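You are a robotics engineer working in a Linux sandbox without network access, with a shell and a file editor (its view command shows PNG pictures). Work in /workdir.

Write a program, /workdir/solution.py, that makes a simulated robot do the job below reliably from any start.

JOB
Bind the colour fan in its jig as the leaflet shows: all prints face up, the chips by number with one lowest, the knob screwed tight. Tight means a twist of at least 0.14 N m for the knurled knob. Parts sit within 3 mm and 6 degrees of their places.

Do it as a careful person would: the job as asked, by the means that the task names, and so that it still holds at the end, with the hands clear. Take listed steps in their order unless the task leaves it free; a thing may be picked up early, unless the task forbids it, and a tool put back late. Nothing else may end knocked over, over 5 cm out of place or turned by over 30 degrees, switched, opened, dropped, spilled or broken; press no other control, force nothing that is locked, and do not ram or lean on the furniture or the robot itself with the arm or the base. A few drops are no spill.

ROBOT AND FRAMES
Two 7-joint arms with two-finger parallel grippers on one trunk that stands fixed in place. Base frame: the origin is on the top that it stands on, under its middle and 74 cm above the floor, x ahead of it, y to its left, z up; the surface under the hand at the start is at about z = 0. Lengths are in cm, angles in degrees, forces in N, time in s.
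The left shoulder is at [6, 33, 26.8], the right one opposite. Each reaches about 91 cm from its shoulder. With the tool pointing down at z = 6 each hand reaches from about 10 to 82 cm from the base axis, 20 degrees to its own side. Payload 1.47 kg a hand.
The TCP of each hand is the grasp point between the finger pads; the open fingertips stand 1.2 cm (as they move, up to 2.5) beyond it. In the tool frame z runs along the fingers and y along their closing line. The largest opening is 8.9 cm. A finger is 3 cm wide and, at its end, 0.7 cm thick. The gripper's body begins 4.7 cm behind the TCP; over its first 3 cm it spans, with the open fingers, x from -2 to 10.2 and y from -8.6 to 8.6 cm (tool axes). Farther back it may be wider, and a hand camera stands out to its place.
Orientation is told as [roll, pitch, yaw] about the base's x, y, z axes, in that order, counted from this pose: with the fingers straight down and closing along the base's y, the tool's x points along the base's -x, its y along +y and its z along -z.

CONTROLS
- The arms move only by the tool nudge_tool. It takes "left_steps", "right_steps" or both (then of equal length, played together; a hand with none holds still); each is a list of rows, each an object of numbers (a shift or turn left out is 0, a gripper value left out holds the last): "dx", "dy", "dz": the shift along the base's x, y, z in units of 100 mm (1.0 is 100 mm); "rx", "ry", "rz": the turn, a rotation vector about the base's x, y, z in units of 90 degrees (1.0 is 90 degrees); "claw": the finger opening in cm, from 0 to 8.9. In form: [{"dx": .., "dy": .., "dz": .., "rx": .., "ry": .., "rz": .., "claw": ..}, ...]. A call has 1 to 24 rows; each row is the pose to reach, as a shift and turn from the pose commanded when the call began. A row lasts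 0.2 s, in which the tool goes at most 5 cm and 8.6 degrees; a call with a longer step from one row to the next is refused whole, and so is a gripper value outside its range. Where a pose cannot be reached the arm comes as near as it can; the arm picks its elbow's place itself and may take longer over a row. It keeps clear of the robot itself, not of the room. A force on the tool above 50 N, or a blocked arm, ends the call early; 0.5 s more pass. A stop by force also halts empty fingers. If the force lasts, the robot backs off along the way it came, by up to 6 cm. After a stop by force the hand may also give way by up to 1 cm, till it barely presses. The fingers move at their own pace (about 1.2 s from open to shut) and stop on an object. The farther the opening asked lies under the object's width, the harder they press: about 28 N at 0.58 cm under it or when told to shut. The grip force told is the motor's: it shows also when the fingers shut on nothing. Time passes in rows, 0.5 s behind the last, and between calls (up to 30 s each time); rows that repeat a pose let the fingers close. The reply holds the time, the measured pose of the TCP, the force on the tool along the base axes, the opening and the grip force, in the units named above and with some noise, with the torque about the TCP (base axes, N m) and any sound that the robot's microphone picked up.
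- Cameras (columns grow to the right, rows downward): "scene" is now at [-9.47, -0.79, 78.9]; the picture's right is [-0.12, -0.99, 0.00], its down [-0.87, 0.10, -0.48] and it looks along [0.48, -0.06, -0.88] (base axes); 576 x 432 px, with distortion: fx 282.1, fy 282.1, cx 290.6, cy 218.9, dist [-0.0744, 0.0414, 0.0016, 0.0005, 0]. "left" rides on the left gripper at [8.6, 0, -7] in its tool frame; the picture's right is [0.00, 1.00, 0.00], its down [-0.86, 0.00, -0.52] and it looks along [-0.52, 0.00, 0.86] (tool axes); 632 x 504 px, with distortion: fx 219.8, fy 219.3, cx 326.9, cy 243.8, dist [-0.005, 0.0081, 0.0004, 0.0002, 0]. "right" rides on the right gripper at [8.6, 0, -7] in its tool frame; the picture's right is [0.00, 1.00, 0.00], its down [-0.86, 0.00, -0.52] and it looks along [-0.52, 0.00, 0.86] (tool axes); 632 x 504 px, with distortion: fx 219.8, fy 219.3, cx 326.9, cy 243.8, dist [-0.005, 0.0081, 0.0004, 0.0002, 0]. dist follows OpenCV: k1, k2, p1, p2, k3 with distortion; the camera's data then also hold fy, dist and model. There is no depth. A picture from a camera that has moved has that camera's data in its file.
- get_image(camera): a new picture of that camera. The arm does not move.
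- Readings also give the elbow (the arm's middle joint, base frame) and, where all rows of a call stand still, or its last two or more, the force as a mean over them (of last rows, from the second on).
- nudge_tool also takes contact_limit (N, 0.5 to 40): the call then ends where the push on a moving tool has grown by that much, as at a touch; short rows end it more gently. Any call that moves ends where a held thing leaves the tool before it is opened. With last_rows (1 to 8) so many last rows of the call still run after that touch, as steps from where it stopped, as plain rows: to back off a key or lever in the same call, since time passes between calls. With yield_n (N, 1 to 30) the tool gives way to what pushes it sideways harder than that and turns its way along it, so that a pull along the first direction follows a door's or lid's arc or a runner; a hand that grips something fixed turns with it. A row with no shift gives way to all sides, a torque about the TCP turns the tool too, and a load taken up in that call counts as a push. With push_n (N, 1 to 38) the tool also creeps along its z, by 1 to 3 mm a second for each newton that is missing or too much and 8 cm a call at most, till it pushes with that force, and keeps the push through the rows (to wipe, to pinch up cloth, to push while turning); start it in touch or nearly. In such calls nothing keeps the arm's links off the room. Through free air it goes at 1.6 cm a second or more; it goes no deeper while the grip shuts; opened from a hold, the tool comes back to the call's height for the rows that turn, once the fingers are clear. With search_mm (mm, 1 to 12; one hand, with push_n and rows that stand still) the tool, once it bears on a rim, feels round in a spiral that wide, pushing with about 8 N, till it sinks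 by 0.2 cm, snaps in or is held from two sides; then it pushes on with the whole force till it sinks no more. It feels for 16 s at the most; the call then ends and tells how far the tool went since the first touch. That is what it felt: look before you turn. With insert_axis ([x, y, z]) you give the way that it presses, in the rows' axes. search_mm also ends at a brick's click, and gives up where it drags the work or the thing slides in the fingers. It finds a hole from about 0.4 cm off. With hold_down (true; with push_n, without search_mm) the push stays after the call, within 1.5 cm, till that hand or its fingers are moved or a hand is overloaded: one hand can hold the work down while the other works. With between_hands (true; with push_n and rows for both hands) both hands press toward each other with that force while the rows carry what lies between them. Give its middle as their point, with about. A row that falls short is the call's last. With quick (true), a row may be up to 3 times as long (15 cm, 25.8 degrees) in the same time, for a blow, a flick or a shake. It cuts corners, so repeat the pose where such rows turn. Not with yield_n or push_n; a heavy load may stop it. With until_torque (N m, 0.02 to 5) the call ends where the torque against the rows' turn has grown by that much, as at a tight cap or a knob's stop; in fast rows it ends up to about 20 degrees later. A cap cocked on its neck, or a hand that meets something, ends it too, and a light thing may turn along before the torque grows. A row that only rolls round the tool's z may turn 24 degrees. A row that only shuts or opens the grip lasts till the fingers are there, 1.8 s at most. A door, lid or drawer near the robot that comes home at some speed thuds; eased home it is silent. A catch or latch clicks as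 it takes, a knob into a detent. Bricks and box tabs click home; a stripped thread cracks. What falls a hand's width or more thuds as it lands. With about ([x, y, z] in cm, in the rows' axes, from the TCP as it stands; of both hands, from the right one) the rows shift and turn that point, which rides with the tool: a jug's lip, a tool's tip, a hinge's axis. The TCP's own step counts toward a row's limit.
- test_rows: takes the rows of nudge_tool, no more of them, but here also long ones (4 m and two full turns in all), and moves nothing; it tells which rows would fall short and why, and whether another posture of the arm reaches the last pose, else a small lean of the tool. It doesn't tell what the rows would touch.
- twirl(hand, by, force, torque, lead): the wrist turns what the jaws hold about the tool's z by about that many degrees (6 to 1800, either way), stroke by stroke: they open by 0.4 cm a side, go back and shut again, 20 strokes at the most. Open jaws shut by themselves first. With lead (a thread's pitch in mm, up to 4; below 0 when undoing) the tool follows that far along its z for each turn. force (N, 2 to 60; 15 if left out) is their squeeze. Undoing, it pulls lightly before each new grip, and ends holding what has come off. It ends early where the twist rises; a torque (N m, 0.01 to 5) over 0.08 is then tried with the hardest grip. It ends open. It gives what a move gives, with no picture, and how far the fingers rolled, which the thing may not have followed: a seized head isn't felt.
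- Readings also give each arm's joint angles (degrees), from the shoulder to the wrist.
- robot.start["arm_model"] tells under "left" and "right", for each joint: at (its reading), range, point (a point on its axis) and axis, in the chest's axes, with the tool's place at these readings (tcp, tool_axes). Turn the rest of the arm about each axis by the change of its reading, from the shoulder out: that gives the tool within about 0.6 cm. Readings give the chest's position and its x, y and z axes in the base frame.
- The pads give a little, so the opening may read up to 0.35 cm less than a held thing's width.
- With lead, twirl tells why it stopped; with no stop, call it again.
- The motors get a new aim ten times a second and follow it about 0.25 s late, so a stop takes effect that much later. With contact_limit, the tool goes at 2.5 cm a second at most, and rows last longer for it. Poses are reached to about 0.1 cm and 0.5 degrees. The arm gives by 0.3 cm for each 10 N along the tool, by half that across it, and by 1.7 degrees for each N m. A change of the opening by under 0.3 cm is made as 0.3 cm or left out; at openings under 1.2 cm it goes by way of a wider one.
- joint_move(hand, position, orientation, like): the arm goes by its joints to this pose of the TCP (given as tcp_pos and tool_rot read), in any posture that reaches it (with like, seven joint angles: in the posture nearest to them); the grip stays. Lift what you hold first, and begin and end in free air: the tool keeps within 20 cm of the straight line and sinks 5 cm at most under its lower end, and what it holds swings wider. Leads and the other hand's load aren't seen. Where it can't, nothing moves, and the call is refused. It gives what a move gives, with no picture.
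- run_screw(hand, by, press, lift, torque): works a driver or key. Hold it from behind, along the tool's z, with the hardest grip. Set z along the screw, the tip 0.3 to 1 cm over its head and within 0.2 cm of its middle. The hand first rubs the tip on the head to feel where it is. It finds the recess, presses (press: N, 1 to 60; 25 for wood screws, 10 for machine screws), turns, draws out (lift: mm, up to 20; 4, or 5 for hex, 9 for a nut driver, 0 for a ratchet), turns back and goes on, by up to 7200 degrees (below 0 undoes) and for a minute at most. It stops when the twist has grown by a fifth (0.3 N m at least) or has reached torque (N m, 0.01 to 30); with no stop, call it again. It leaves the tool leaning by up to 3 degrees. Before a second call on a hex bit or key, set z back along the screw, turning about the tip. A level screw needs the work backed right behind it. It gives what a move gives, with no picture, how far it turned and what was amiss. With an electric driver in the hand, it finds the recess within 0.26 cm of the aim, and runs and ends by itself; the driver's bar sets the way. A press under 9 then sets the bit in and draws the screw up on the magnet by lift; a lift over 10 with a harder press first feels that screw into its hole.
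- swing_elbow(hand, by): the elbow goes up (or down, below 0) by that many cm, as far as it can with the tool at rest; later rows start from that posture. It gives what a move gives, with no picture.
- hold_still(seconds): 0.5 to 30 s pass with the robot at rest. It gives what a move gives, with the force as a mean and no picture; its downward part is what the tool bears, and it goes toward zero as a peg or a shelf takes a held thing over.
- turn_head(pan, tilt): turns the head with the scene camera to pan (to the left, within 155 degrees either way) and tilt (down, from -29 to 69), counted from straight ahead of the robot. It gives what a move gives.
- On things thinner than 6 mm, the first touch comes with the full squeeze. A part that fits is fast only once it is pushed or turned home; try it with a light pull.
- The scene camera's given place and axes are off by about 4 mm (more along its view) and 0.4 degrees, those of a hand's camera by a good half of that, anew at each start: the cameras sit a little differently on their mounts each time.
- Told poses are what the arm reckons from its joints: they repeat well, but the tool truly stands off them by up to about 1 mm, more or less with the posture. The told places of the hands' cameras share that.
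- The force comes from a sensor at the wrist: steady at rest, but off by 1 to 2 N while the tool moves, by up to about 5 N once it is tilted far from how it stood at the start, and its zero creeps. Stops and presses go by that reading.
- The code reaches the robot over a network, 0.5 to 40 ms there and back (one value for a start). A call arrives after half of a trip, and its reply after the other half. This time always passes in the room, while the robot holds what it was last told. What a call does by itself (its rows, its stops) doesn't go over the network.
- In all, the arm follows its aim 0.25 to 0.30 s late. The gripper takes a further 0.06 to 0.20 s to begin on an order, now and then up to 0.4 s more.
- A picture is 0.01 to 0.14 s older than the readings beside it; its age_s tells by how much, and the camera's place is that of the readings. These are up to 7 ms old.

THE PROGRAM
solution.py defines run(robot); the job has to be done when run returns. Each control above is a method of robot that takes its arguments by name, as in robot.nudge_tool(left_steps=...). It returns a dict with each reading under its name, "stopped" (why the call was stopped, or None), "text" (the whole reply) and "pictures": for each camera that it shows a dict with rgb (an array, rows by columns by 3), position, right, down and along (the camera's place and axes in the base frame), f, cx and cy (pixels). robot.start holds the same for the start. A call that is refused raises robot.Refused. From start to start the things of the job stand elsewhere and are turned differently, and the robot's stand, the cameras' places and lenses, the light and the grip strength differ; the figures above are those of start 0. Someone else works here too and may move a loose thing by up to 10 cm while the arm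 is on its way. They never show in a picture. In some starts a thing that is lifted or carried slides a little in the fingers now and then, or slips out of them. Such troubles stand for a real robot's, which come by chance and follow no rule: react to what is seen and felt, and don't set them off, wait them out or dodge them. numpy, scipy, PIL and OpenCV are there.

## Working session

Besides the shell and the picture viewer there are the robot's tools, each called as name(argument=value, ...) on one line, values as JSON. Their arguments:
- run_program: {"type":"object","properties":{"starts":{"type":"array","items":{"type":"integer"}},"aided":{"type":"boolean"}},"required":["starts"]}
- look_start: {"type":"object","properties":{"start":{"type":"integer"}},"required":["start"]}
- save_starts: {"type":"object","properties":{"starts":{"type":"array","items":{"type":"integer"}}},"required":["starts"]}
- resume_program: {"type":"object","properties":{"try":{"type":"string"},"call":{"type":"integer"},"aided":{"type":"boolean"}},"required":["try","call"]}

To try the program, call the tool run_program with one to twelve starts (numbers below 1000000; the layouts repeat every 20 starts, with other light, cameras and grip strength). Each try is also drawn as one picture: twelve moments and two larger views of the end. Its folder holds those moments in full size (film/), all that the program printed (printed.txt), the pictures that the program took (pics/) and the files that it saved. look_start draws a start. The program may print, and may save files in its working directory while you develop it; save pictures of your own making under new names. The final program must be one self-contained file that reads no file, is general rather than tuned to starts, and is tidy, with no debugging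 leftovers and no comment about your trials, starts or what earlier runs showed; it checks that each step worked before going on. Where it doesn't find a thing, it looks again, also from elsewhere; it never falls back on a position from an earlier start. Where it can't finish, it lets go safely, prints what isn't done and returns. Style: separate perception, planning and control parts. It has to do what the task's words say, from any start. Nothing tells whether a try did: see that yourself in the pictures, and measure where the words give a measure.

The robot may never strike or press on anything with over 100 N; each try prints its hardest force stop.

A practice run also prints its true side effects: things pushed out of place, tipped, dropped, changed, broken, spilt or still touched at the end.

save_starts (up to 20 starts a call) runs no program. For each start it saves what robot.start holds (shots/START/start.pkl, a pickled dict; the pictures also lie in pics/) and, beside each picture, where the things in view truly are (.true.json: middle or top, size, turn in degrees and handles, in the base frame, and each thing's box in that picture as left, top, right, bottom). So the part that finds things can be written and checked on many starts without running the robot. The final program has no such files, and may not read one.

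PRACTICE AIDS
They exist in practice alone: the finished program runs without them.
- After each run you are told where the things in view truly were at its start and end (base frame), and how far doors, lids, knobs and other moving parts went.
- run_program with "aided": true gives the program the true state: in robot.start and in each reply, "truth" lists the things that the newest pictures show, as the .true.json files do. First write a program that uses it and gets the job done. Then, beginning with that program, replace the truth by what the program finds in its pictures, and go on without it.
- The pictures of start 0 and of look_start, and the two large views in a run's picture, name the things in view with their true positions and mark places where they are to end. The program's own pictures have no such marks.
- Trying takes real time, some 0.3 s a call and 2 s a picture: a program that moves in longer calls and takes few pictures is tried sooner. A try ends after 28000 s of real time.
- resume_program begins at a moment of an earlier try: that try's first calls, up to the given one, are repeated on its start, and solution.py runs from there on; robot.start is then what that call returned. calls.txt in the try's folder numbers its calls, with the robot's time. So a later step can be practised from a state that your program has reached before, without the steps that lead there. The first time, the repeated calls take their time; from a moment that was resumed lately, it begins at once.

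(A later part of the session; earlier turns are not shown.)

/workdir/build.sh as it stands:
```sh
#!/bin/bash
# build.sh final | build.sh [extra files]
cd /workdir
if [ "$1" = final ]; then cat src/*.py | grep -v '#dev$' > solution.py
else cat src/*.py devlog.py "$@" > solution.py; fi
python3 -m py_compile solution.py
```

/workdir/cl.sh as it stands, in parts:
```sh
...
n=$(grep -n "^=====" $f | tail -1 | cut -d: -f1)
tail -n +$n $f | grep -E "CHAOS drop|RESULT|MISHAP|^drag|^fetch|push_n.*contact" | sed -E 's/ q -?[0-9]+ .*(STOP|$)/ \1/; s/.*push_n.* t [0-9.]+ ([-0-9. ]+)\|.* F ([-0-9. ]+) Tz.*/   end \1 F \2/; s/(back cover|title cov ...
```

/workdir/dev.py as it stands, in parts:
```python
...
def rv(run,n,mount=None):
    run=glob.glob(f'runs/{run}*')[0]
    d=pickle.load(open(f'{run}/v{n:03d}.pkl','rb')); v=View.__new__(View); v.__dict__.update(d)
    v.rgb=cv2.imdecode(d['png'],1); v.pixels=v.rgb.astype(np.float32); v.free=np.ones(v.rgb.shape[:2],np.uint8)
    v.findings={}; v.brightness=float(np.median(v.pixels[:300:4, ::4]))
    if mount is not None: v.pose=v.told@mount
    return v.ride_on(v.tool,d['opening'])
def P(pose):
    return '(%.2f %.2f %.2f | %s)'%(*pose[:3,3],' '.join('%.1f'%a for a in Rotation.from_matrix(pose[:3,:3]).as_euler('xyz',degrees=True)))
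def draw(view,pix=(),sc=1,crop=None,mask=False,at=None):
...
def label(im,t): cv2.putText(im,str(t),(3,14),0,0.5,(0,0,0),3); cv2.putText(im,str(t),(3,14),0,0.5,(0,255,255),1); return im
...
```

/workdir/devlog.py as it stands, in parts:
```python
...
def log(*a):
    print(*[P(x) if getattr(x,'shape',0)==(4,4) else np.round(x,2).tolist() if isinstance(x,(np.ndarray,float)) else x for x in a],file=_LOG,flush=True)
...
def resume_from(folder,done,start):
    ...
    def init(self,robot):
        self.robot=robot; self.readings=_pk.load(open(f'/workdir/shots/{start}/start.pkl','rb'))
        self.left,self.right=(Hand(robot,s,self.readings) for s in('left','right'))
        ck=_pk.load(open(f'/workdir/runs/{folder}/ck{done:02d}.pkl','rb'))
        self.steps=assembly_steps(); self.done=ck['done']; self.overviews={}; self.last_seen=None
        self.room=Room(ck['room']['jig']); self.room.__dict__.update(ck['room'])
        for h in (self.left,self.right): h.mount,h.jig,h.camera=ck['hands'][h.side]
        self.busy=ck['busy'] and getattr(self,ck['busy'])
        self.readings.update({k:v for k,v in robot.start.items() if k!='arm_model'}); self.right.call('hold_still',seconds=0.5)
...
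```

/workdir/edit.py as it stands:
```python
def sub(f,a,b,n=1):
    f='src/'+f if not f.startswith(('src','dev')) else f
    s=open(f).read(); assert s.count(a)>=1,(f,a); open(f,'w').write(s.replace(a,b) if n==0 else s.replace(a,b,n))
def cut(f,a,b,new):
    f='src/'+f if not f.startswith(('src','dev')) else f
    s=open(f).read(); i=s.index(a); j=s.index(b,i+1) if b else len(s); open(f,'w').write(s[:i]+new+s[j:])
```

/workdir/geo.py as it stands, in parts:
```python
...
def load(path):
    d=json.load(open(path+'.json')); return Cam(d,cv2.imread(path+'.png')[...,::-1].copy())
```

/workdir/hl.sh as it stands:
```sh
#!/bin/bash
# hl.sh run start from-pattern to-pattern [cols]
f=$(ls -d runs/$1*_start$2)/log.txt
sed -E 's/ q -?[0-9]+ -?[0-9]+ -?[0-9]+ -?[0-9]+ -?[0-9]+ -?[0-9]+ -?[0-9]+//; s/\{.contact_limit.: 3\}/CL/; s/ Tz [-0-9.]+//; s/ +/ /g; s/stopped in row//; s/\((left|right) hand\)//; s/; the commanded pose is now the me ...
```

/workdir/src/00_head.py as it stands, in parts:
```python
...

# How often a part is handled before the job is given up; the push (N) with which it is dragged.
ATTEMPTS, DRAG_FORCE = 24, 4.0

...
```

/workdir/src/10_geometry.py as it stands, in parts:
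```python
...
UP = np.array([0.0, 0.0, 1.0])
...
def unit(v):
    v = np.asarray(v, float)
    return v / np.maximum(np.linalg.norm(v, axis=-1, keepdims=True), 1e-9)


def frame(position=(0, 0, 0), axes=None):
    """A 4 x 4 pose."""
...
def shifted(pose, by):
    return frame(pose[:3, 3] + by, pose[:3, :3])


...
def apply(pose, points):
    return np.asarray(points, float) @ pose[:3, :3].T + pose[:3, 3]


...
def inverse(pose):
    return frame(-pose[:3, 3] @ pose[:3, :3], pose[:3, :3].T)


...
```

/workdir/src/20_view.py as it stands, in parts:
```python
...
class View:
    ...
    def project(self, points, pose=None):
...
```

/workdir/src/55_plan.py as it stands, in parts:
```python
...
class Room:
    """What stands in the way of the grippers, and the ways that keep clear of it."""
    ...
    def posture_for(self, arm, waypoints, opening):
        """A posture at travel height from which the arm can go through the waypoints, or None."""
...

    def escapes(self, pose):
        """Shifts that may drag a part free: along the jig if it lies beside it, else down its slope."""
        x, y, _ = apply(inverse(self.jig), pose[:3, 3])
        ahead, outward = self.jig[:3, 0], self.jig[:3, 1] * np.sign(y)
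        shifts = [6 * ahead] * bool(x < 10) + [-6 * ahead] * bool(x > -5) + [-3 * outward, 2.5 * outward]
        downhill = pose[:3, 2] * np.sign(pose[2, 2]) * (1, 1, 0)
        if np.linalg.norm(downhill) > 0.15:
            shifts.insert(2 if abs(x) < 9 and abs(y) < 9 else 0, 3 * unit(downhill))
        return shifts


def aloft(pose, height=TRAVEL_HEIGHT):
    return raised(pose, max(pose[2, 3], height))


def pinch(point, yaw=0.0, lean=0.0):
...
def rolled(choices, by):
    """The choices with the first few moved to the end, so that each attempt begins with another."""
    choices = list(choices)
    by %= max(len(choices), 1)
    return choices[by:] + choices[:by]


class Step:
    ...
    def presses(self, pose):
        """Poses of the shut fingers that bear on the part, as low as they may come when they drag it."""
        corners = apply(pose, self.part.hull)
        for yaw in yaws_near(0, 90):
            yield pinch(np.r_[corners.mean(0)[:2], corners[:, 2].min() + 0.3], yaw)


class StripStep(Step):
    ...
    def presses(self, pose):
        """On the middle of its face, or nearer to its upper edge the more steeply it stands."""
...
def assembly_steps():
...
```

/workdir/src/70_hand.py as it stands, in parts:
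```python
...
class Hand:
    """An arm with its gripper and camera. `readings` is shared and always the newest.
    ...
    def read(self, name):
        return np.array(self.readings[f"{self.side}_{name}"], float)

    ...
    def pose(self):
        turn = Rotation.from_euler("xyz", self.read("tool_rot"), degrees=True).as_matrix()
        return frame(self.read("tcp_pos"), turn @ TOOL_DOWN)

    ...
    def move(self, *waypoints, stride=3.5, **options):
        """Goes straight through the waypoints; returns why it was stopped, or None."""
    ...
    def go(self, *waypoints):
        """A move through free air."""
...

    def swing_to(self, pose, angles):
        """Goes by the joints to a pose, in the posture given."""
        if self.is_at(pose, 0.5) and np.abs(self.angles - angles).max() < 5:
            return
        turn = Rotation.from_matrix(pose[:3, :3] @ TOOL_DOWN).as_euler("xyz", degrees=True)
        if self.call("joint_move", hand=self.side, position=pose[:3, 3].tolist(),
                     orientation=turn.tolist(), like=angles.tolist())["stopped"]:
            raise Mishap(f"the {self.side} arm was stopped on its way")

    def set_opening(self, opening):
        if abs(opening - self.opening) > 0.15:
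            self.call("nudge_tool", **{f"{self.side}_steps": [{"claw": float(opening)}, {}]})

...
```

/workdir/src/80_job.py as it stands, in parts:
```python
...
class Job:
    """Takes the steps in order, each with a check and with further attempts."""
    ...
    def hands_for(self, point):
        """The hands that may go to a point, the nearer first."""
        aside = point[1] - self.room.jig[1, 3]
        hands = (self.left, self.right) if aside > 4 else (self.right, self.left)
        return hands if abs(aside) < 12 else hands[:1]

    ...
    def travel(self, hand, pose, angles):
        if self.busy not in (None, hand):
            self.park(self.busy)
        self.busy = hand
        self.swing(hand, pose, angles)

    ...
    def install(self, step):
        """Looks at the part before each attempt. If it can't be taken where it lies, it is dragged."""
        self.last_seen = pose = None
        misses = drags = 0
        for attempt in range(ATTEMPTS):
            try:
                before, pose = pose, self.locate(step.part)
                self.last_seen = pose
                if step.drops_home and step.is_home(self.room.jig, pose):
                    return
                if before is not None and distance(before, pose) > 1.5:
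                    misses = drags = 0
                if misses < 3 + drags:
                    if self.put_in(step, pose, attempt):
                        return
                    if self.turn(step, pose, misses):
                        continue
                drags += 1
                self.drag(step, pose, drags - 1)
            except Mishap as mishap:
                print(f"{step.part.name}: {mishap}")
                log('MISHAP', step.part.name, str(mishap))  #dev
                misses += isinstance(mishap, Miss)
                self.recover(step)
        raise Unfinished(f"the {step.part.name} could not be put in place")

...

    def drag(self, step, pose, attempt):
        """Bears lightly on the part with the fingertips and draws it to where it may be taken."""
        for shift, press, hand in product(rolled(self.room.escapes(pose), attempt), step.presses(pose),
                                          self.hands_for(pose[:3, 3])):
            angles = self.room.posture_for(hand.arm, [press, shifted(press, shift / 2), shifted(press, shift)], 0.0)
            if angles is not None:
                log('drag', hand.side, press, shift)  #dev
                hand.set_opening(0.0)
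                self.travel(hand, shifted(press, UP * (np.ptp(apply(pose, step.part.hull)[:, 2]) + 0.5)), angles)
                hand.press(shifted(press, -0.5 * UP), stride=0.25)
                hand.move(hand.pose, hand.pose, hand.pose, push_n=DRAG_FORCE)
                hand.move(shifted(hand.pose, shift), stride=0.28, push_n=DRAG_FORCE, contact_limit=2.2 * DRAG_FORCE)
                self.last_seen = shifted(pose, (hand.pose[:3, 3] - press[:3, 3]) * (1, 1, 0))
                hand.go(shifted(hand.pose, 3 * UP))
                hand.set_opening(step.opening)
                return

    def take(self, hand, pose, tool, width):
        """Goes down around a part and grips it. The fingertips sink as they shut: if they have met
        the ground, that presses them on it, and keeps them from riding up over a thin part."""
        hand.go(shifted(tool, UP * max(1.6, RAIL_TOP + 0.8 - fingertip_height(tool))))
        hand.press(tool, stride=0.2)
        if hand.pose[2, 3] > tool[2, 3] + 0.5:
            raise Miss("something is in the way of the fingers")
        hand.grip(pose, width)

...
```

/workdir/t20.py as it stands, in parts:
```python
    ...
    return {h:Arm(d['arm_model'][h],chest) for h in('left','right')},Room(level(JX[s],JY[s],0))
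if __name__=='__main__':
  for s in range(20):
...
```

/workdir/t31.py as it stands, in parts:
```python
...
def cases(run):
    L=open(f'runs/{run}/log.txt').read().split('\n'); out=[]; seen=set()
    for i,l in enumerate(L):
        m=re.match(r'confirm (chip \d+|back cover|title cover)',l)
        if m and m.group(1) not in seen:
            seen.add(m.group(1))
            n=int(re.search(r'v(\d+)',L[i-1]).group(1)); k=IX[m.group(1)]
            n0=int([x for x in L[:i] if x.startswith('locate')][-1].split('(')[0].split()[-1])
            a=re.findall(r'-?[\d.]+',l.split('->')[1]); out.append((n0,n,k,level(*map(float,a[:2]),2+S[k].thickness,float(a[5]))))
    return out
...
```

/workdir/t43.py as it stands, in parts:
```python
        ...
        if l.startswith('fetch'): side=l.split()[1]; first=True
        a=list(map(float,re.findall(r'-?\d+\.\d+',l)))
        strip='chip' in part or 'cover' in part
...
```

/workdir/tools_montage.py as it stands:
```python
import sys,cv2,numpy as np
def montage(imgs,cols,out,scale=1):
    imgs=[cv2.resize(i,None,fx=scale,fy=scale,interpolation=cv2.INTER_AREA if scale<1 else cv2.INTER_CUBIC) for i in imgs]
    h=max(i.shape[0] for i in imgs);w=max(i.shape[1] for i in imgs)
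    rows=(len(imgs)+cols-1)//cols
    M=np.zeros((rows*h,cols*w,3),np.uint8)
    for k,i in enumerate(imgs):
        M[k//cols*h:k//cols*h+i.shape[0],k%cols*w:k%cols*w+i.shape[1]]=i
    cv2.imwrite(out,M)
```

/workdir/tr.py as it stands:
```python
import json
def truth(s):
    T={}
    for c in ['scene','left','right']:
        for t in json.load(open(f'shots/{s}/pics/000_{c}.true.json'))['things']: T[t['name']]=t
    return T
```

View /workdir/v/a.png

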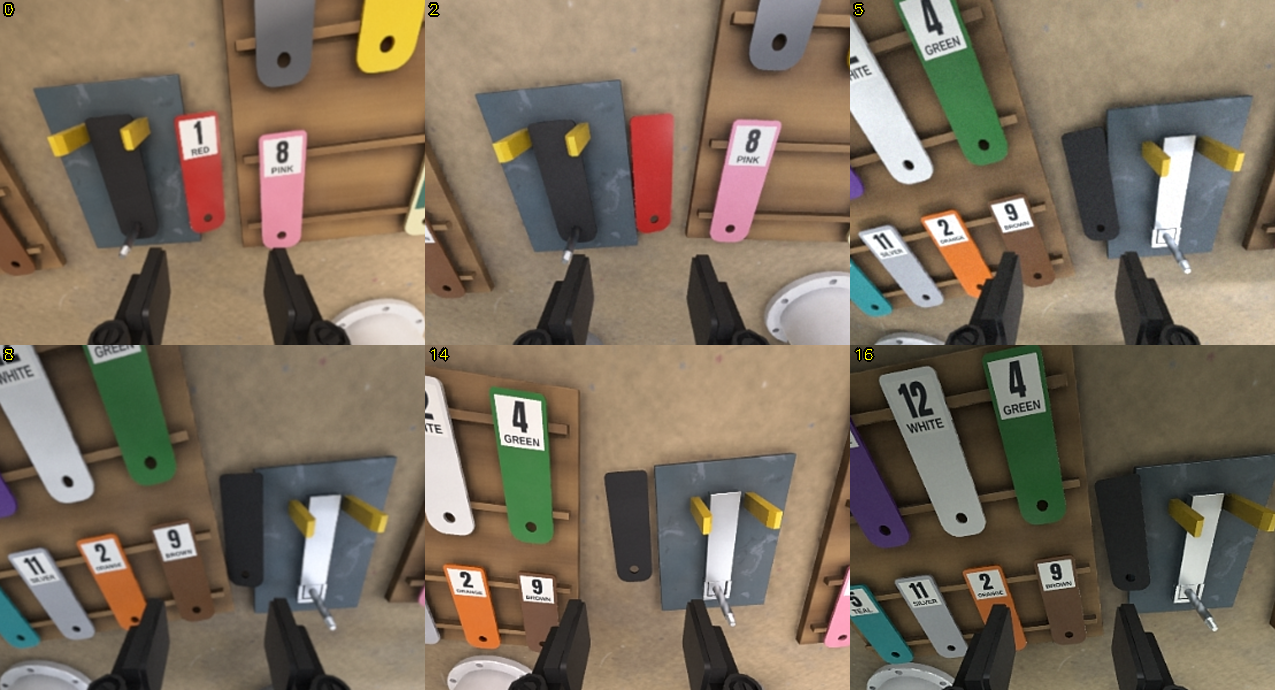

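```bash
cd /workdir; python3 - <<'E'
from edit import *
cut('55_plan.py',"    def escapes(self, pose):","def aloft(",'''    def escapes(self, pose):
        """Routes, as shifts one after the other, that may drag a part free. From beside the jig
        the best one leads past the guides to the bare table ahead; elsewhere it leads down the part's slope."""
        x, y, _ = apply(inverse(self.jig), pose[:3, 3])
        ahead, outward = self.jig[:3, 0], self.jig[:3, 1] * np.sign(y)
        downhill = pose[:3, 2] * np.sign(pose[2, 2]) * (1, 1, 0)
        routes = [[3 * unit(downhill)]] if np.linalg.norm(downhill) > 0.15 else []
        if x < 10 and abs(y) < 10:
            lane = max(abs(y), 5.0)
            out = [(lane - abs(y)) * outward, (12 - x) * ahead, (3.5 - lane) * outward]
            return [out, out[:2], [-6 * ahead], *routes, [(8 - abs(y)) * outward]]
        return routes + [[-3 * outward], [3 * outward], [-3 * ahead], [3 * ahead]]


''')
cut('80_job.py',"    def drag(self, step, pose, attempt):","    def take(",'''    def drag(self, step, pose, attempt):
        """Bears lightly on the part with the fingertips and draws it to where it may be taken."""
        for route, press, hand in product(rolled(self.room.escapes(pose), attempt), step.presses(pose),
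                                          self.hands_for(pose[:3, 3])):
            way = [shifted(press, shift) for shift in np.cumsum([np.zeros(3), *route], 0)]
            angles = self.room.posture_for(hand.arm, way, 0.0)
            if angles is not None:
                log('drag', hand.side, press, np.array(route)[:, :2])  #dev
                hand.set_opening(0.0)
                self.travel(hand, shifted(press, UP * (np.ptp(apply(pose, step.part.hull)[:, 2]) + 0.5)), angles)
                hand.press(shifted(press, -0.5 * UP), stride=0.25)
                hand.draw(route)
                self.last_seen = shifted(pose, (hand.pose[:3, 3] - press[:3, 3]) * (1, 1, 0))
                hand.go(shifted(hand.pose, 3 * UP))
                hand.set_opening(step.opening)
                return

''')
sub('80_job.py',"if misses < 3 + drags:","if misses < 2 + drags:")
sub('70_hand.py',"    def swing_to(",'''    def draw(self, shifts):
        """Draws the fingertips along, bearing on what is under them, until something holds them up."""
        self.move(self.pose, self.pose, self.pose, push_n=DRAG_FORCE)
        for shift in shifts:
            count = int(np.ceil(np.linalg.norm(shift) / 7 - 0.02))
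            for _ in range(count):
                if self.move(shifted(self.pose, shift / count), stride=0.32, push_n=DRAG_FORCE, contact_limit=DRAG_LIMIT):
                    return

    def swing_to(''')
sub('00_head.py',"""the push (N) with which it is dragged.
ATTEMPTS, DRAG_FORCE = 24, 4.0""","""the push (N) with which it is dragged, and at which that ends.
ATTEMPTS, DRAG_FORCE, DRAG_LIMIT = 24, 4.0, 16.0""")
E
cat > t44.py <<'E'
from dev import *
import re
# which drag is planned for the poses seen in chaos runs
def job_from(run,start):
    rd=pickle.load(open(f'shots/{start}/start.pkl','rb'))
    j=Job.__new__(Job); j.readings=rd; j.left,j.right=(Hand(None,s,rd) for s in('left','right')); j.steps=assembly_steps()
    ck=pickle.load(open(sorted(glob.glob(f'runs/{run}/ck*.pkl'))[-1],'rb')); j.room=Room(ck['room']['jig']); j.room.__dict__.update(ck['room']); j.done=ck['done']
    for h in (j.left,j.right): h.mount,h.jig,h.camera=ck['hands'][h.side]
    return j
def pp(l):
    a=list(map(float,re.findall(r'-?\d+\.\d+',l))); return frame(a[:3],Rotation.from_euler('xyz',a[3:6],degrees=True).as_matrix())
def plan_drag(j,step,pose,attempt=0):
    for k,(route,press,hand) in enumerate(product(rolled(j.room.escapes(pose),attempt),step.presses(pose),j.hands_for(pose[:3,3]))):
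        way=[shifted(press,s) for s in np.cumsum([np.zeros(3),*route],0)]
        if j.room.posture_for(hand.arm,way,0.0) is not None: return k,hand.side,P(inverse(j.room.jig)@press),np.array(route)[:,:2].round(1).tolist()
if __name__=='__main__':
  for s in (0,2,5,8,14,16):
    run=f'026_start{s}'; j=job_from(run,s)
    L=open(f'runs/{run}/log.txt').read().split('\n')
    i=max(k for k,l in enumerate(L) if 'CHAOS drop' in l)
    l=[l for l in L[i:] if l.startswith('RESULT')][0]; l=l[l.index('('):]
    t=time.time(); print(s,l,plan_drag(j,j.steps[j.done],j.room.jig@pp(l)),'%.1fs'%(time.time()-t))
E
python3 t44.py
```

```text
0 (-1.02 -6.44 0.94 | 22.5 -0.3 -0.2) 0.97 (36, 'right', '(-1.02 -6.44 2.74 | 180.0 0.0 -0.2)', [[0.0, -0.0], [13.0, 0.1], [-0.0, 2.9]]) 0.0s
2 (-0.53 -7.28 0.55 | -161.2 -0.4 -1.3) 1.0 (4, 'right', '(-0.52 -6.68 2.67 | 180.0 0.0 -1.3)', [[-0.0, -0.0], [12.5, -0.1], [0.0, 3.8]]) 0.0s
5 (0.59 6.79 0.96 | -13.5 3.0 8.4) 0.92 (4, 'left', '(0.63 6.49 2.76 | 180.0 0.0 8.4)', [[0.0, 0.0], [11.4, -0.1], [-0.0, -3.3]]) 0.0s
8 (1.70 6.43 0.81 | -19.5 1.3 0.9) 0.88 (28, 'left', '(1.70 6.43 2.60 | 180.0 0.0 0.9)', [[-0.0, 0.0], [10.3, 0.0], [0.0, -2.9]]) 0.0s
14 (1.66 7.97 0.30 | 0.0 0.0 -1.0) 1.0 (0, 'left', '(1.66 7.97 2.80 | 180.0 0.0 89.0)', [[-0.0, 0.0], [10.3, 0.0], [0.0, -4.5]]) 0.0s
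16 (1.47 6.05 1.07 | -16.1 3.4 8.7) 0.93 (52, 'left', '(1.38 6.64 2.76 | 180.0 0.0 8.7)', [[-0.0, 0.0], [10.5, 0.1], [0.0, -2.5]]) 0.1s
```

```bash
cd /workdir; ./build.sh chaos.py
```

```text
(no output)
```

run_program(starts=[0,2,5,8,14,16])

```text
start 0: the program ran to its end; ended at 1179 s after 768 calls; force stops 0; side effects: none; picture: runs/027_start0/film.png
truly, at the start (base frame, cm): binding post middle [40.9, -38.5, 3.9], turned -88.0 degrees; back cover middle [40.2, 28.4, 2.2], turned -87.0 degrees; red chip middle [28.7, -25.8, 2.1], turned -88.0 degrees; orange chip middle [26.7, 14.5, 2.1], turned -87.0 degrees; yellow chip middle [42.9, -25.2, 2.1], turned -88.0 degrees; green chip middle [41.3, 8.7, 2.1], turned -87.0 degrees; teal chip middle [26.0, 27.7, 2.1], turned -87.0 degrees; blue chip middle [29.2, -39.0, 2.1], turned -88.0 degrees; purple chip middle [40.5, 21.8, 2.1], turned -87.0 degrees; pink chip middle [28.4, -19.2, 2.1], turned -88.0 degrees; brown chip middle [27.1, 7.9, 2.1], turned -87.0 degrees; grey chip middle [42.6, -18.6, 2.1], turned -88.0 degrees; silver chip middle [26.4, 21.1, 2.1], turned -87.0 degrees; white chip middle [40.9, 15.3, 2.1], turned -87.0 degrees; title cover middle [29.0, -32.4, 2.2], turned -88.0 degrees; nylon washer middle [40.2, -32.1, 2.1], turned -88.0 degrees
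truly, at the end (base frame, cm): binding post middle [29.5, -6.1, 2.4], turned 89.0 degrees; back cover middle [31.1, -5.9, 2.9], turned -91.0 degrees; red chip middle [31.0, -5.6, 3.1], turned -95.0 degrees; orange chip middle [31.1, -5.5, 3.4], turned -95.0 degrees; yellow chip middle [31.1, -5.5, 3.6], turned -95.0 degrees; green chip middle [31.2, -5.3, 3.8], turned -99.0 degrees; teal chip middle [32.2, -0.9, 2.3], turned 168.0 degrees; blue chip middle [29.2, -39.0, 2.1], turned -88.0 degrees; purple chip middle [40.5, 21.8, 2.1], turned -87.0 degrees; pink chip middle [28.4, -19.2, 2.1], turned -88.0 degrees; brown chip middle [27.1, 7.9, 2.1], turned -87.0 degrees; grey chip middle [42.7, -18.2, 2.1], turned -89.0 degrees; silver chip middle [26.4, 21.1, 2.1], turned -87.0 degrees; white chip middle [40.9, 15.3, 2.1], turned -87.0 degrees; title cover middle [29.0, -32.4, 2.2], turned -88.0 degrees; nylon washer middle [40.2, -32.1, 2.1], turned -88.0 degrees
post|130|calls|it does not 
back cover|71|calls|CHAOS|it does not 
chip 1|129|calls|CHAOS|it does not |it does not |it slipped o
chip 3|47|calls|CHAOS|the fingers 
chip 5|259|calls|CHAOS|something is|the fingers |the right ar|the right ar|the right ar|the right ar|the right ar|the right ar|the right ar|the right ar|the right ar|the right ar|the right ar|the right ar|the right ar|the right ar|the right ar|the right ar|the right ar|the right ar
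Stopped: the chip 5 could not be put in place. Not done: chip 5, chip 6, chip 7, chip 8, chip 9, chip 10, chip 11, chip 12, title cover, washer, knob.
cpu 132 calls 768 looks 207

start 2: the program ran to its end; ended at 1886 s after 1039 calls; force stops 0; side effects: none; picture: runs/027_start2/film.png
truly, at the start (base frame, cm): binding post middle [30.7, -38.7, 3.9], turned -37.0 degrees; back cover middle [34.5, 28.5, 2.2], turned -93.0 degrees; red chip middle [23.7, -27.3, 2.1], turned -97.0 degrees; orange chip middle [19.7, 16.1, 2.1], turned -93.0 degrees; yellow chip middle [37.8, -29.0, 2.1], turned -97.0 degrees; green chip middle [33.5, 8.8, 2.1], turned -93.0 degrees; teal chip middle [20.4, 29.3, 2.1], turned -93.0 degrees; blue chip middle [22.1, -40.4, 2.1], turned -97.0 degrees; purple chip middle [34.2, 22.0, 2.1], turned -93.0 degrees; pink chip middle [24.5, -20.7, 2.1], turned -97.0 degrees; brown chip middle [19.4, 9.5, 2.1], turned -93.0 degrees; grey chip middle [38.6, -22.4, 2.1], turned -97.0 degrees; silver chip middle [20.0, 22.7, 2.1], turned -93.0 degrees; white chip middle [33.9, 15.4, 2.1], turned -93.0 degrees; title cover middle [22.9, -33.9, 2.2], turned -97.0 degrees; nylon washer middle [34.0, -35.4, 2.1], turned -97.0 degrees
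truly, at the end (base frame, cm): binding post middle [21.7, -6.0, 4.2], turned -4.0 degrees; back cover middle [25.7, -6.0, 2.1], turned -90.0 degrees; red chip middle [25.7, -6.1, 2.4], turned -90.0 degrees; orange chip middle [25.7, -6.0, 2.6], turned -90.0 degrees; yellow chip middle [25.8, -6.0, 2.9], turned -91.0 degrees; green chip middle [25.7, -6.0, 3.1], turned -90.0 degrees; teal chip middle [25.7, -6.0, 3.4], turned -90.0 degrees; blue chip middle [25.7, -6.0, 3.6], turned -90.0 degrees; purple chip middle [25.7, -6.0, 3.8], turned -90.0 degrees; pink chip middle [25.7, -6.0, 4.1], turned -90.0 degrees; brown chip middle [25.7, -6.0, 4.3], turned -89.0 degrees; grey chip middle [25.7, -6.0, 4.6], turned -90.0 degrees; silver chip middle [25.7, -6.0, 4.8], turned -90.0 degrees; white chip middle [25.7, -6.0, 5.1], turned -90.0 degrees; title cover middle [25.7, -6.0, 5.3], turned -90.0 degrees; nylon washer middle [21.7, -6.0, 5.7], turned -99.0 degrees
chip 1|68|calls|CHAOS|it slipped o
chip 4|106|calls|CHAOS|it does not 
chip 5|66|calls|CHAOS|it slipped o
chip 8|79|calls|CHAOS|something is|something is
chip 9|90|calls|CHAOS|the fingers |the fingers 
chip 11|76|calls|CHAOS|it slipped o
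The fan is bound and the knob is tight.
cpu 200 calls 1039 looks 239

start 5: the program ran to its end; ended at 881 s after 507 calls; force stops 0; side effects: none; picture: runs/027_start5/film.png
truly, at the start (base frame, cm): binding post middle [41.0, -33.4, 3.9], turned -90.0 degrees; back cover middle [37.8, 34.5, 2.2], turned -81.0 degrees; red chip middle [29.3, -20.2, 2.1], turned -90.0 degrees; orange chip middle [25.8, 19.2, 2.1], turned -81.0 degrees; yellow chip middle [43.5, -20.2, 2.1], turned -90.0 degrees; green chip middle [40.9, 14.9, 2.1], turned -81.0 degrees; teal chip middle [23.7, 32.3, 2.1], turned -81.0 degrees; blue chip middle [29.3, -33.4, 2.1], turned -90.0 degrees; purple chip middle [38.8, 28.0, 2.1], turned -81.0 degrees; pink chip middle [29.3, -13.6, 2.1], turned -90.0 degrees; brown chip middle [26.8, 12.7, 2.1], turned -81.0 degrees; grey chip middle [43.5, -13.6, 2.1], turned -90.0 degrees; silver chip middle [24.8, 25.8, 2.1], turned -81.0 degrees; white chip middle [39.8, 21.5, 2.1], turned -81.0 degrees; title cover middle [29.3, -26.8, 2.2], turned -90.0 degrees; nylon washer middle [40.5, -27.0, 2.1], turned -90.0 degrees
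truly, at the end (base frame, cm): binding post middle [26.7, -1.0, 4.2], turned -91.0 degrees; back cover middle [30.6, -1.0, 2.2], turned -90.0 degrees; red chip middle [44.1, -1.7, 0.1], turned 113.0 degrees; orange chip middle [25.8, 19.2, 2.1], turned -81.0 degrees; yellow chip middle [43.5, -20.2, 2.1], turned -90.0 degrees; green chip middle [40.9, 14.9, 2.1], turned -81.0 degrees; teal chip middle [23.7, 32.3, 2.1], turned -81.0 degrees; blue chip middle [29.3, -33.4, 2.1], turned -90.0 degrees; purple chip middle [38.8, 28.0, 2.1], turned -81.0 degrees; pink chip middle [29.3, -13.6, 2.1], turned -90.0 degrees; brown chip middle [26.8, 12.7, 2.1], turned -81.0 degrees; grey chip middle [43.5, -13.6, 2.1], turned -90.0 degrees; silver chip middle [24.8, 25.8, 2.1], turned -81.0 degrees; white chip middle [39.8, 21.5, 2.1], turned -81.0 degrees; title cover middle [29.3, -26.8, 2.2], turned -90.0 degrees; nylon washer middle [40.5, -27.0, 2.1], turned -90.0 degrees
back cover|65|calls|CHAOS
chip 1|367|calls|CHAOS
Stopped: the chip 1 could not be put in place. Not done: chip 1, chip 2, chip 3, chip 4, chip 5, chip 6, chip 7, chip 8, chip 9, chip 10, chip 11, chip 12, title cover, washer, knob.
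cpu 99 calls 507 looks 106

start 8: the program ran to its end; ended at 2693 s after 1476 calls; force stops 0; side effects: none; picture: runs/027_start8/film.png
truly, at the start (base frame, cm): binding post middle [34.9, -34.0, 3.9], turned -94.0 degrees; back cover middle [36.4, 32.3, 2.2], turned -83.0 degrees; red chip middle [24.1, -20.1, 2.1], turned -94.0 degrees; orange chip middle [23.8, 17.5, 2.1], turned -83.0 degrees; yellow chip middle [38.3, -21.0, 2.1], turned -94.0 degrees; green chip middle [38.7, 12.7, 2.1], turned -83.0 degrees; teal chip middle [22.2, 30.6, 2.1], turned -83.0 degrees; blue chip middle [23.3, -33.3, 2.1], turned -94.0 degrees; purple chip middle [37.1, 25.8, 2.1], turned -83.0 degrees; pink chip middle [24.5, -13.5, 2.1], turned -94.0 degrees; brown chip middle [24.6, 11.0, 2.1], turned -83.0 degrees; grey chip middle [38.7, -14.4, 2.1], turned -94.0 degrees; silver chip middle [23.0, 24.1, 2.1], turned -83.0 degrees; white chip middle [37.9, 19.2, 2.1], turned -83.0 degrees; title cover middle [23.7, -26.7, 2.2], turned -94.0 degrees; nylon washer middle [34.9, -27.6, 2.1], turned -94.0 degrees
truly, at the end (base frame, cm): binding post middle [21.7, -1.0, 4.2], turned -90.0 degrees; back cover middle [25.6, -1.0, 2.1], turned -90.0 degrees; red chip middle [25.6, -1.0, 2.4], turned -90.0 degrees; orange chip middle [25.6, -1.0, 2.6], turned -90.0 degrees; yellow chip middle [25.7, -0.9, 2.9], turned -90.0 degrees; green chip middle [25.7, -1.0, 3.1], turned -90.0 degrees; teal chip middle [25.7, -1.0, 3.4], turned -90.0 degrees; blue chip middle [25.7, -1.0, 3.6], turned -90.0 degrees; purple chip middle [25.7, -1.0, 3.9], turned -90.0 degrees; pink chip middle [25.7, -1.0, 4.1], turned -90.0 degrees; brown chip middle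 [25.2, 6.2, 1.1], turned -89.0 degrees; grey chip middle [38.6, -14.7, 2.1], turned -93.0 degrees; silver chip middle [23.0, 24.1, 2.1], turned -83.0 degrees; white chip middle [37.9, 19.2, 2.1], turned -83.0 degrees; title cover middle [23.7, -27.0, 2.2], turned -93.0 degrees; nylon washer middle [34.9, -27.9, 2.1], turned -93.0 degrees
back cover|84|calls|CHAOS|something is|something is
chip 1|103|calls|CHAOS|something is|something is
chip 2|160|calls|CHAOS|the fingers |it slipped o|something is|something is|something is|something is
chip 6|61|calls|CHAOS
chip 7|96|calls|CHAOS
chip 9|714|calls|CHAOS|the right ar|the right ar|the right ar|the right ar|the right ar|the right ar|the right ar|the right ar|the right ar|the right ar|the right ar|the right ar|the right ar|the right ar|the right ar|the right ar|the right ar
Stopped: the chip 9 could not be put in place. Not done: chip 9, chip 10, chip 11, chip 12, title cover, washer, knob.
cpu 709 calls 1476 looks 431

start 14: the program ran to its end; ended at 1702 s after 1067 calls; force stops 1, the hardest at 50 N; side effects: none; picture: runs/027_start14/film.png
truly, at the start (base frame, cm): binding post middle [29.0, -27.7, 3.9], turned 53.0 degrees; back cover middle [37.8, 38.7, 2.2], turned -102.0 degrees; red chip middle [18.3, -16.6, 2.1], turned -87.0 degrees; orange chip middle [21.1, 28.7, 2.1], turned -102.0 degrees; yellow chip middle [32.5, -15.8, 2.1], turned -87.0 degrees; green chip middle [33.6, 19.3, 2.1], turned -102.0 degrees; teal chip middle [23.9, 41.6, 2.1], turned -102.0 degrees; blue chip middle [19.0, -29.7, 2.1], turned -87.0 degrees; purple chip middle [36.4, 32.2, 2.1], turned -102.0 degrees; pink chip middle [18.0, -10.0, 2.1], turned -87.0 degrees; brown chip middle [19.7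, 22.3, 2.1], turned -102.0 degrees; grey chip middle [32.2, -9.2, 2.1], turned -87.0 degrees; silver chip middle [22.5, 35.2, 2.1], turned -102.0 degrees; white chip middle [35.0, 25.8, 2.1], turned -102.0 degrees; title cover middle [18.7, -23.2, 2.2], turned -87.0 degrees; nylon washer middle [29.9, -22.8, 2.1], turned -87.0 degrees
truly, at the end (base frame, cm): binding post middle [21.7, 4.0, 4.2], turned 90.0 degrees; back cover middle [25.6, 4.1, 2.1], turned -90.0 degrees; red chip middle [25.6, 4.0, 2.4], turned -91.0 degrees; orange chip middle [25.6, 4.0, 2.6], turned -91.0 degrees; yellow chip middle [25.7, 4.1, 2.9], turned -90.0 degrees; green chip middle [25.6, 4.0, 3.1], turned -90.0 degrees; teal chip middle [25.6, 4.0, 3.4], turned -90.0 degrees; blue chip middle [25.6, 4.0, 3.6], turned -90.0 degrees; purple chip middle [25.7, 4.2, 3.9], turned -180.0 degrees; pink chip middle [18.0, -10.0, 2.1], turned -87.0 degrees; brown chip middle [19.7, 22.3, 2.1], turned -102.0 degrees; grey chip middle [32.2, -9.2, 2.1], turned -87.0 degrees; silver chip middle [22.5, 35.2, 2.1], turned -102.0 degrees; white chip middle [35.0, 25.8, 2.1], turned -102.0 degrees; title cover middle [18.7, -23.2, 2.2], turned -87.0 degrees; nylon washer middle [29.9, -22.8, 2.1], turned -87.0 degrees
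chip 1|50|calls|CHAOS|the fingers 
chip 2|112|calls|CHAOS|something is|something is
chip 3|137|calls|CHAOS|the fingers |the fingers |something is|the fingers 
chip 4|107|calls|CHAOS|it slipped o|it slipped o
chip 5|230|calls|CHAOS|the fingers |something is|something is|something is|something is|something is
chip 6|95|calls|CHAOS|something is|something is
chip 7|198|calls|CHAOS|the right ar|the right ar|the right ar|the right ar|the right ar|the right ar|the right ar|the right ar|the right ar|the right ar|the right ar|the right ar|the right ar|the right ar|the right ar|the right ar|the right ar|the right ar|the right ar|the right ar|the right ar
Stopped: the chip 7 could not be put in place. Not done: chip 7, chip 8, chip 9, chip 10, chip 11, chip 12, title cover, washer, knob.
cpu 177 calls 1067 looks 281

start 16: the program ran to its end; ended at 1135 s after 715 calls; force stops 0; side effects: none; picture: runs/027_start16/film.png
truly, at the start (base frame, cm): binding post middle [33.1, -33.6, 3.9], turned -10.0 degrees; back cover middle [34.2, 31.9, 2.2], turned -86.0 degrees; red chip middle [22.0, -21.2, 2.1], turned -83.0 degrees; orange chip middle [20.9, 17.8, 2.1], turned -86.0 degrees; yellow chip middle [36.1, -19.4, 2.1], turned -83.0 degrees; green chip middle [35.5, 12.2, 2.1], turned -86.0 degrees; teal chip middle [20.0, 31.0, 2.1], turned -86.0 degrees; blue chip middle [23.7, -34.3, 2.1], turned -83.0 degrees; purple chip middle [34.6, 25.4, 2.1], turned -86.0 degrees; pink chip middle [21.2, -14.7, 2.1], turned -83.0 degrees; brown chip middle [21.3, 11.2, 2.1], turned -86.0 degrees; grey chip middle [35.3, -12.9, 2.1], turned -83.0 degrees; silver chip middle [20.4, 24.4, 2.1], turned -86.0 degrees; white chip middle [35.0, 18.8,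 2.1], turned -86.0 degrees; title cover middle [22.8, -27.8, 2.2], turned -83.0 degrees; nylon washer middle [34.0, -26.6, 2.1], turned -83.0 degrees
truly, at the end (base frame, cm): binding post middle [21.7, -1.0, 4.2], turned 0.0 degrees; back cover middle [25.7, -1.0, 2.2], turned 90.0 degrees; red chip middle [25.8, -1.1, 2.4], turned -91.0 degrees; orange chip middle [25.7, -0.9, 2.7], turned -90.0 degrees; yellow chip middle [25.7, -1.0, 2.9], turned -90.0 degrees; green chip middle [25.6, -1.0, 3.2], turned -90.0 degrees; teal chip middle [19.6, 32.0, 2.1], turned -84.0 degrees; blue chip middle [23.7, -34.7, 2.1], turned -85.0 degrees; purple chip middle [34.4, 26.7, 2.1], turned -85.0 degrees; pink chip middle [21.8, -15.0, 2.1], turned -85.0 degrees; brown chip middle [21.6, 12.3, 2.1], turned -84.0 degrees; grey chip middle [35.8, -13.6, 2.1], turned -84.0 degrees; silver chip middle [20.3, 25.4, 2.1], turned -84.0 degrees; white chip middle [35.0, 20.1, 2.1], turned -85.0 degrees; title cover middle [23.1, -28.2, 2.2], turned -85.0 degrees; nylon washer middle [34.2, -27.2, 2.1], turned -84.0 degrees
back cover|91|calls|CHAOS|something is|something is
chip 1|195|calls|CHAOS|something is|something is|something is|something is|something is
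chip 2|76|calls|CHAOS
chip 3|44|calls|it is not wh|CHAOS
chip 4|195|calls|CHAOS|something is|something is|something is|something is|something is|the fingers 
chip 5|28|calls|it is not wh|the left arm|the left arm|the left arm|the left arm|the left arm|the left arm|the left arm|the left arm|the left arm|the left arm|the left arm|the left arm|the left arm|the left arm|the left arm|the left arm|the left arm|the left arm|the left arm|the left arm|the left arm|the left arm|the left arm
Stopped: the chip 5 could not be put in place. Not done: chip 5, chip 6, chip 7, chip 8, chip 9, chip 10, chip 11, chip 12, title cover, washer, knob.
cpu 127 calls 715 looks 175
```

```bash
cd /workdir; for s in 0 8 14 16; do grep -m1 -B3 REFUSED runs/027_start$s/log.txt | cut -c1-330; echo; done; ./hl.sh 027 0 "====== post" "====== back" 150 | grep -E "gauge|insert|MISHAP|check|fetch|RESULT|drag|left the" | cut -c1-130 | head -40
```

```text
RESULT chip 5 (1.26 4.99 2.22 | 179.2 24.1 78.0) 0.96
fetch right (32.34 -1.08 2.22 | 179.2 24.1 78.0) take (32.66 0.56 3.86 | -178.9 -44.1 -102.4) leave (30.89 -6.93 6.12 | 180.0 -20.0 90.0)
  #631 l joint  t 982.8 34.12 25.0 15.96 | 0.1 0.2 179.9 F -0.2 0.1 -0.6 Tz -0.01 gap 5.11 0.0 q -15 -36 31 157 21 57 -2   
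  #632 right joint_move REFUSED the right arm refused a move (it found no way there; nothing moved)

locate chip 9 210 (26.35 28.65 1.44 | 0.0 0.0 -81.3) 0.0
locate chip 9 210 (25.71 7.99 0.24 | 0.0 0.0 -25.4) 0.09
  #831 l joint  t 1422.4 29.04 30.01 15.96 | 0.0 0.0 -179.8 F 0.4 1.2 1.0 Tz 0.0 gap 5.08 0.2 q -24 -54 30 165 26 67 -15   
  #832 right joint_move REFUSED the right arm refused a move (it found no way there; nothing moved)

inspect chip 7 (25.70 4.11 4.00 | 179.8 0.1 90.4) -> (25.75 4.29 3.80 | 179.6 0.1 89.9) 0.85
RESULT chip 7 (-0.09 0.17 3.80 | 179.6 0.1 89.6) 0.85
fetch right (25.75 4.29 3.80 | 179.6 0.1 89.9) take (25.75 9.94 5.78 | -179.4 -55.1 -90.6) leave (38.35 4.00 9.88 | 180.0 55.0 -89.7)
  #926 right joint_move REFUSED the right arm refused a move (it found no way there; nothing moved)

confirm chip 5 (19.93 30.89 2.24 | 0.0 0.0 4.5) -> (19.71 30.91 2.24 | 0.0 0.0 4.6) 0.0
MISHAP chip 5 it is not where it was seen
  #691 l nudge  t 1132.1 21.28 31.04 13.96 | 0.4 -19.9 -175.6 F 0.0 -0.4 -0.9 Tz -0.05 gap 5.12 0.0 q -12 -45 15 166 12 79 -3   
  #692 left joint_move REFUSED the left arm refused a move (it found no way there; nothing moved)

RESULT post (9.81 -32.50 1.20 | 0.0 0.0 2.7) 0.8
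fetch right (40.92 -38.56 1.20 | 0.0 0.0 2.7) take (40.92 -38.56 6.20 | 180.0 0.0 2.7) leave (26.67 -6.03 7.10 | 180.0 0.0 -0.1)
gauge (-0.34 -0.00 0.01 | -0.0 -0.7 -0.5) 0.65
insert underside 2.0 short 0.5 (0.05 -0.02 2.00 | -0.0 0.0 -0.1)
gauge (-0.03 0.00 0.00 | -0.0 -0.1 -0.3) 0.65
insert underside 2.02 short 0.52 (-0.00 0.07 2.02 | -0.1 -0.0 -0.4)
gauge (0.00 -0.00 -0.00 | -0.0 -0.0 -0.2) 0.62
insert underside 1.99 short 0.49 (0.09 0.04 1.99 | -0.0 -0.1 0.1)
gauge (0.02 -0.00 -0.00 | -0.0 0.0 -0.1) 0.59
insert underside 2.01 short 0.51 (-0.10 0.09 2.01 | -0.0 -0.1 -0.0)
gauge (-0.01 0.00 0.00 | -0.0 -0.0 -0.0) 0.62
insert underside 2.01 short 0.51 (0.06 0.17 2.01 | -0.0 -0.2 0.4)
gauge (-0.03 -0.00 -0.00 | 0.1 0.5 -0.0) 0.71
insert underside 2.02 short 0.52 (0.00 -0.12 2.02 | 0.0 0.4 -0.1)
gauge (0.02 0.00 -0.00 | -0.0 -0.0 -0.0) 0.59
insert underside 1.98 short 0.49 (0.08 0.07 1.98 | -0.1 -0.2 0.4)
gauge (-0.02 -0.00 0.00 | 0.0 -0.0 0.1) 0.59
insert underside 2.0 short 0.5 (-0.09 -0.08 2.00 | 0.0 0.3 -0.1)
gauge (0.02 -0.00 0.00 | 0.0 -0.4 -0.1) 0.65
insert underside 2.02 short 0.52 (0.10 -0.06 2.02 | 0.0 0.1 0.2)
gauge (0.00 -0.00 -0.00 | 0.0 -0.0 -0.0) 0.65
insert underside 2.01 short 0.51 (-0.05 0.16 2.01 | 0.0 0.1 -0.4)
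gauge (0.01 -0.00 -0.00 | 0.0 -0.0 0.0) 0.62
insert underside 2.02 short 0.52 (0.23 0.03 2.02 | 0.1 0.0 0.1)
gauge (-0.02 -0.00 0.00 | 0.0 -0.1 -0.0) 0.62
insert underside 2.02 short 0.52 (-0.20 0.04 2.02 | -0.0 0.0 0.1)
MISHAP post it does not go down in its place
RESULT post (10.21 -32.48 1.20 | 0.0 0.0 4.3) 0.79
fetch right (41.31 -38.55 1.20 | 0.0 0.0 -85.7) take (41.31 -38.55 6.20 | 180.0 0.0 -85.7) leave (26.69 -6.01 7.10 | 180.0 0.0 -0.
gauge (-0.05 -0.03 0.00 | 0.1 -0.1 -0.5) 0.78
insert underside 1.97 short 0.47 (0.04 0.05 1.97 | 0.2 0.0 0.0)
gauge (0.02 0.00 0.00 | 0.0 0.0 0.4) 0.89
insert underside 1.97 short 0.47 (-0.05 0.01 1.97 | -0.3 0.0 -0.1)
gauge (0.03 -0.01 0.01 | 0.2 -2.2 0.2) 0.84
insert underside 2.05 short 0.55 (0.13 0.00 2.05 | 0.1 -0.2 0.1)
gauge (0.02 -0.00 0.00 | -0.0 -0.0 0.0) 0.84
insert underside 1.96 short 0.47 (-0.09 0.06 1.96 | 0.1 -0.2 0.1)
gauge (-0.01 -0.00 0.01 | 0.1 -2.0 0.1) 0.85
insert underside 1.94 short 0.44 (-0.02 0.11 1.94 | -0.2 -0.2 -0.3)
gauge (0.01 -0.00 0.00 | 0.0 -0.1 -0.0) 0.9
```

```bash
cd /workdir; ./hl.sh 027 0 "====== post" "====== back" 150 | grep -E "gauge|insert|MISHAP|check|fetch|RESULT|drag|left the" | cut -c1-130 | tail -n +41 | tail -8; grep -E "CALIB" runs/027_start0/log.txt runs/026_start0/log.txt | cut -c1-160; python3 - <<'E'
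from dev import *
run='027_start0'
L=open(f'runs/{run}/log.txt').read().split('\n')
ns=[int(L[k-1].split(' v')[1][:3]) for k,l in enumerate(L) if l.startswith('gauge')][:26]
print(ns)
ims=[]
for n in (ns[0],ns[1],ns[12],ns[13]):
    v=rv(run,n)
    ims.append(label(draw(v,[],3.0,(50,75),at=v.project(apply(v.tool,(0,0,3.5)))),n))
cv2.imwrite('v/a.png',np.hstack(ims))
E
```

```text
insert underside 1.57 short 0.07 (0.06 -0.04 1.57 | 0.2 0.3 0.0)
check (-0.05 -0.00 -0.00 | -0.3 1.4 0.1) 0.68
runs/027_start0/log.txt:CALIB right (-0.15 0.13 -0.21 | -0.2 0.0 -0.0) (30.92 -6.04 0.00 | 0.0 0.0 -0.1) 0.94
runs/027_start0/log.txt:CALIB left (0.13 0.24 -0.29 | -0.1 -0.0 -0.3) (31.09 -6.07 0.00 | 0.0 0.0 0.0) 0.94
runs/026_start0/log.txt:CALIB right (-0.15 0.21 -0.17 | -0.0 0.1 -0.3) (30.90 -6.02 0.00 | 0.0 0.0 0.2) 0.97
runs/026_start0/log.txt:CALIB left (0.14 0.25 -0.30 | -0.1 -0.0 -0.8) (31.09 -6.06 0.00 | 0.0 0.0 0.4) 0.96
[19, 20, 21, 22, 23, 24, 25, 26, 27, 28, 29, 30, 35, 36, 37, 38, 39, 40, 50, 59, 72, 81, 90, 95, 102, 113]
```

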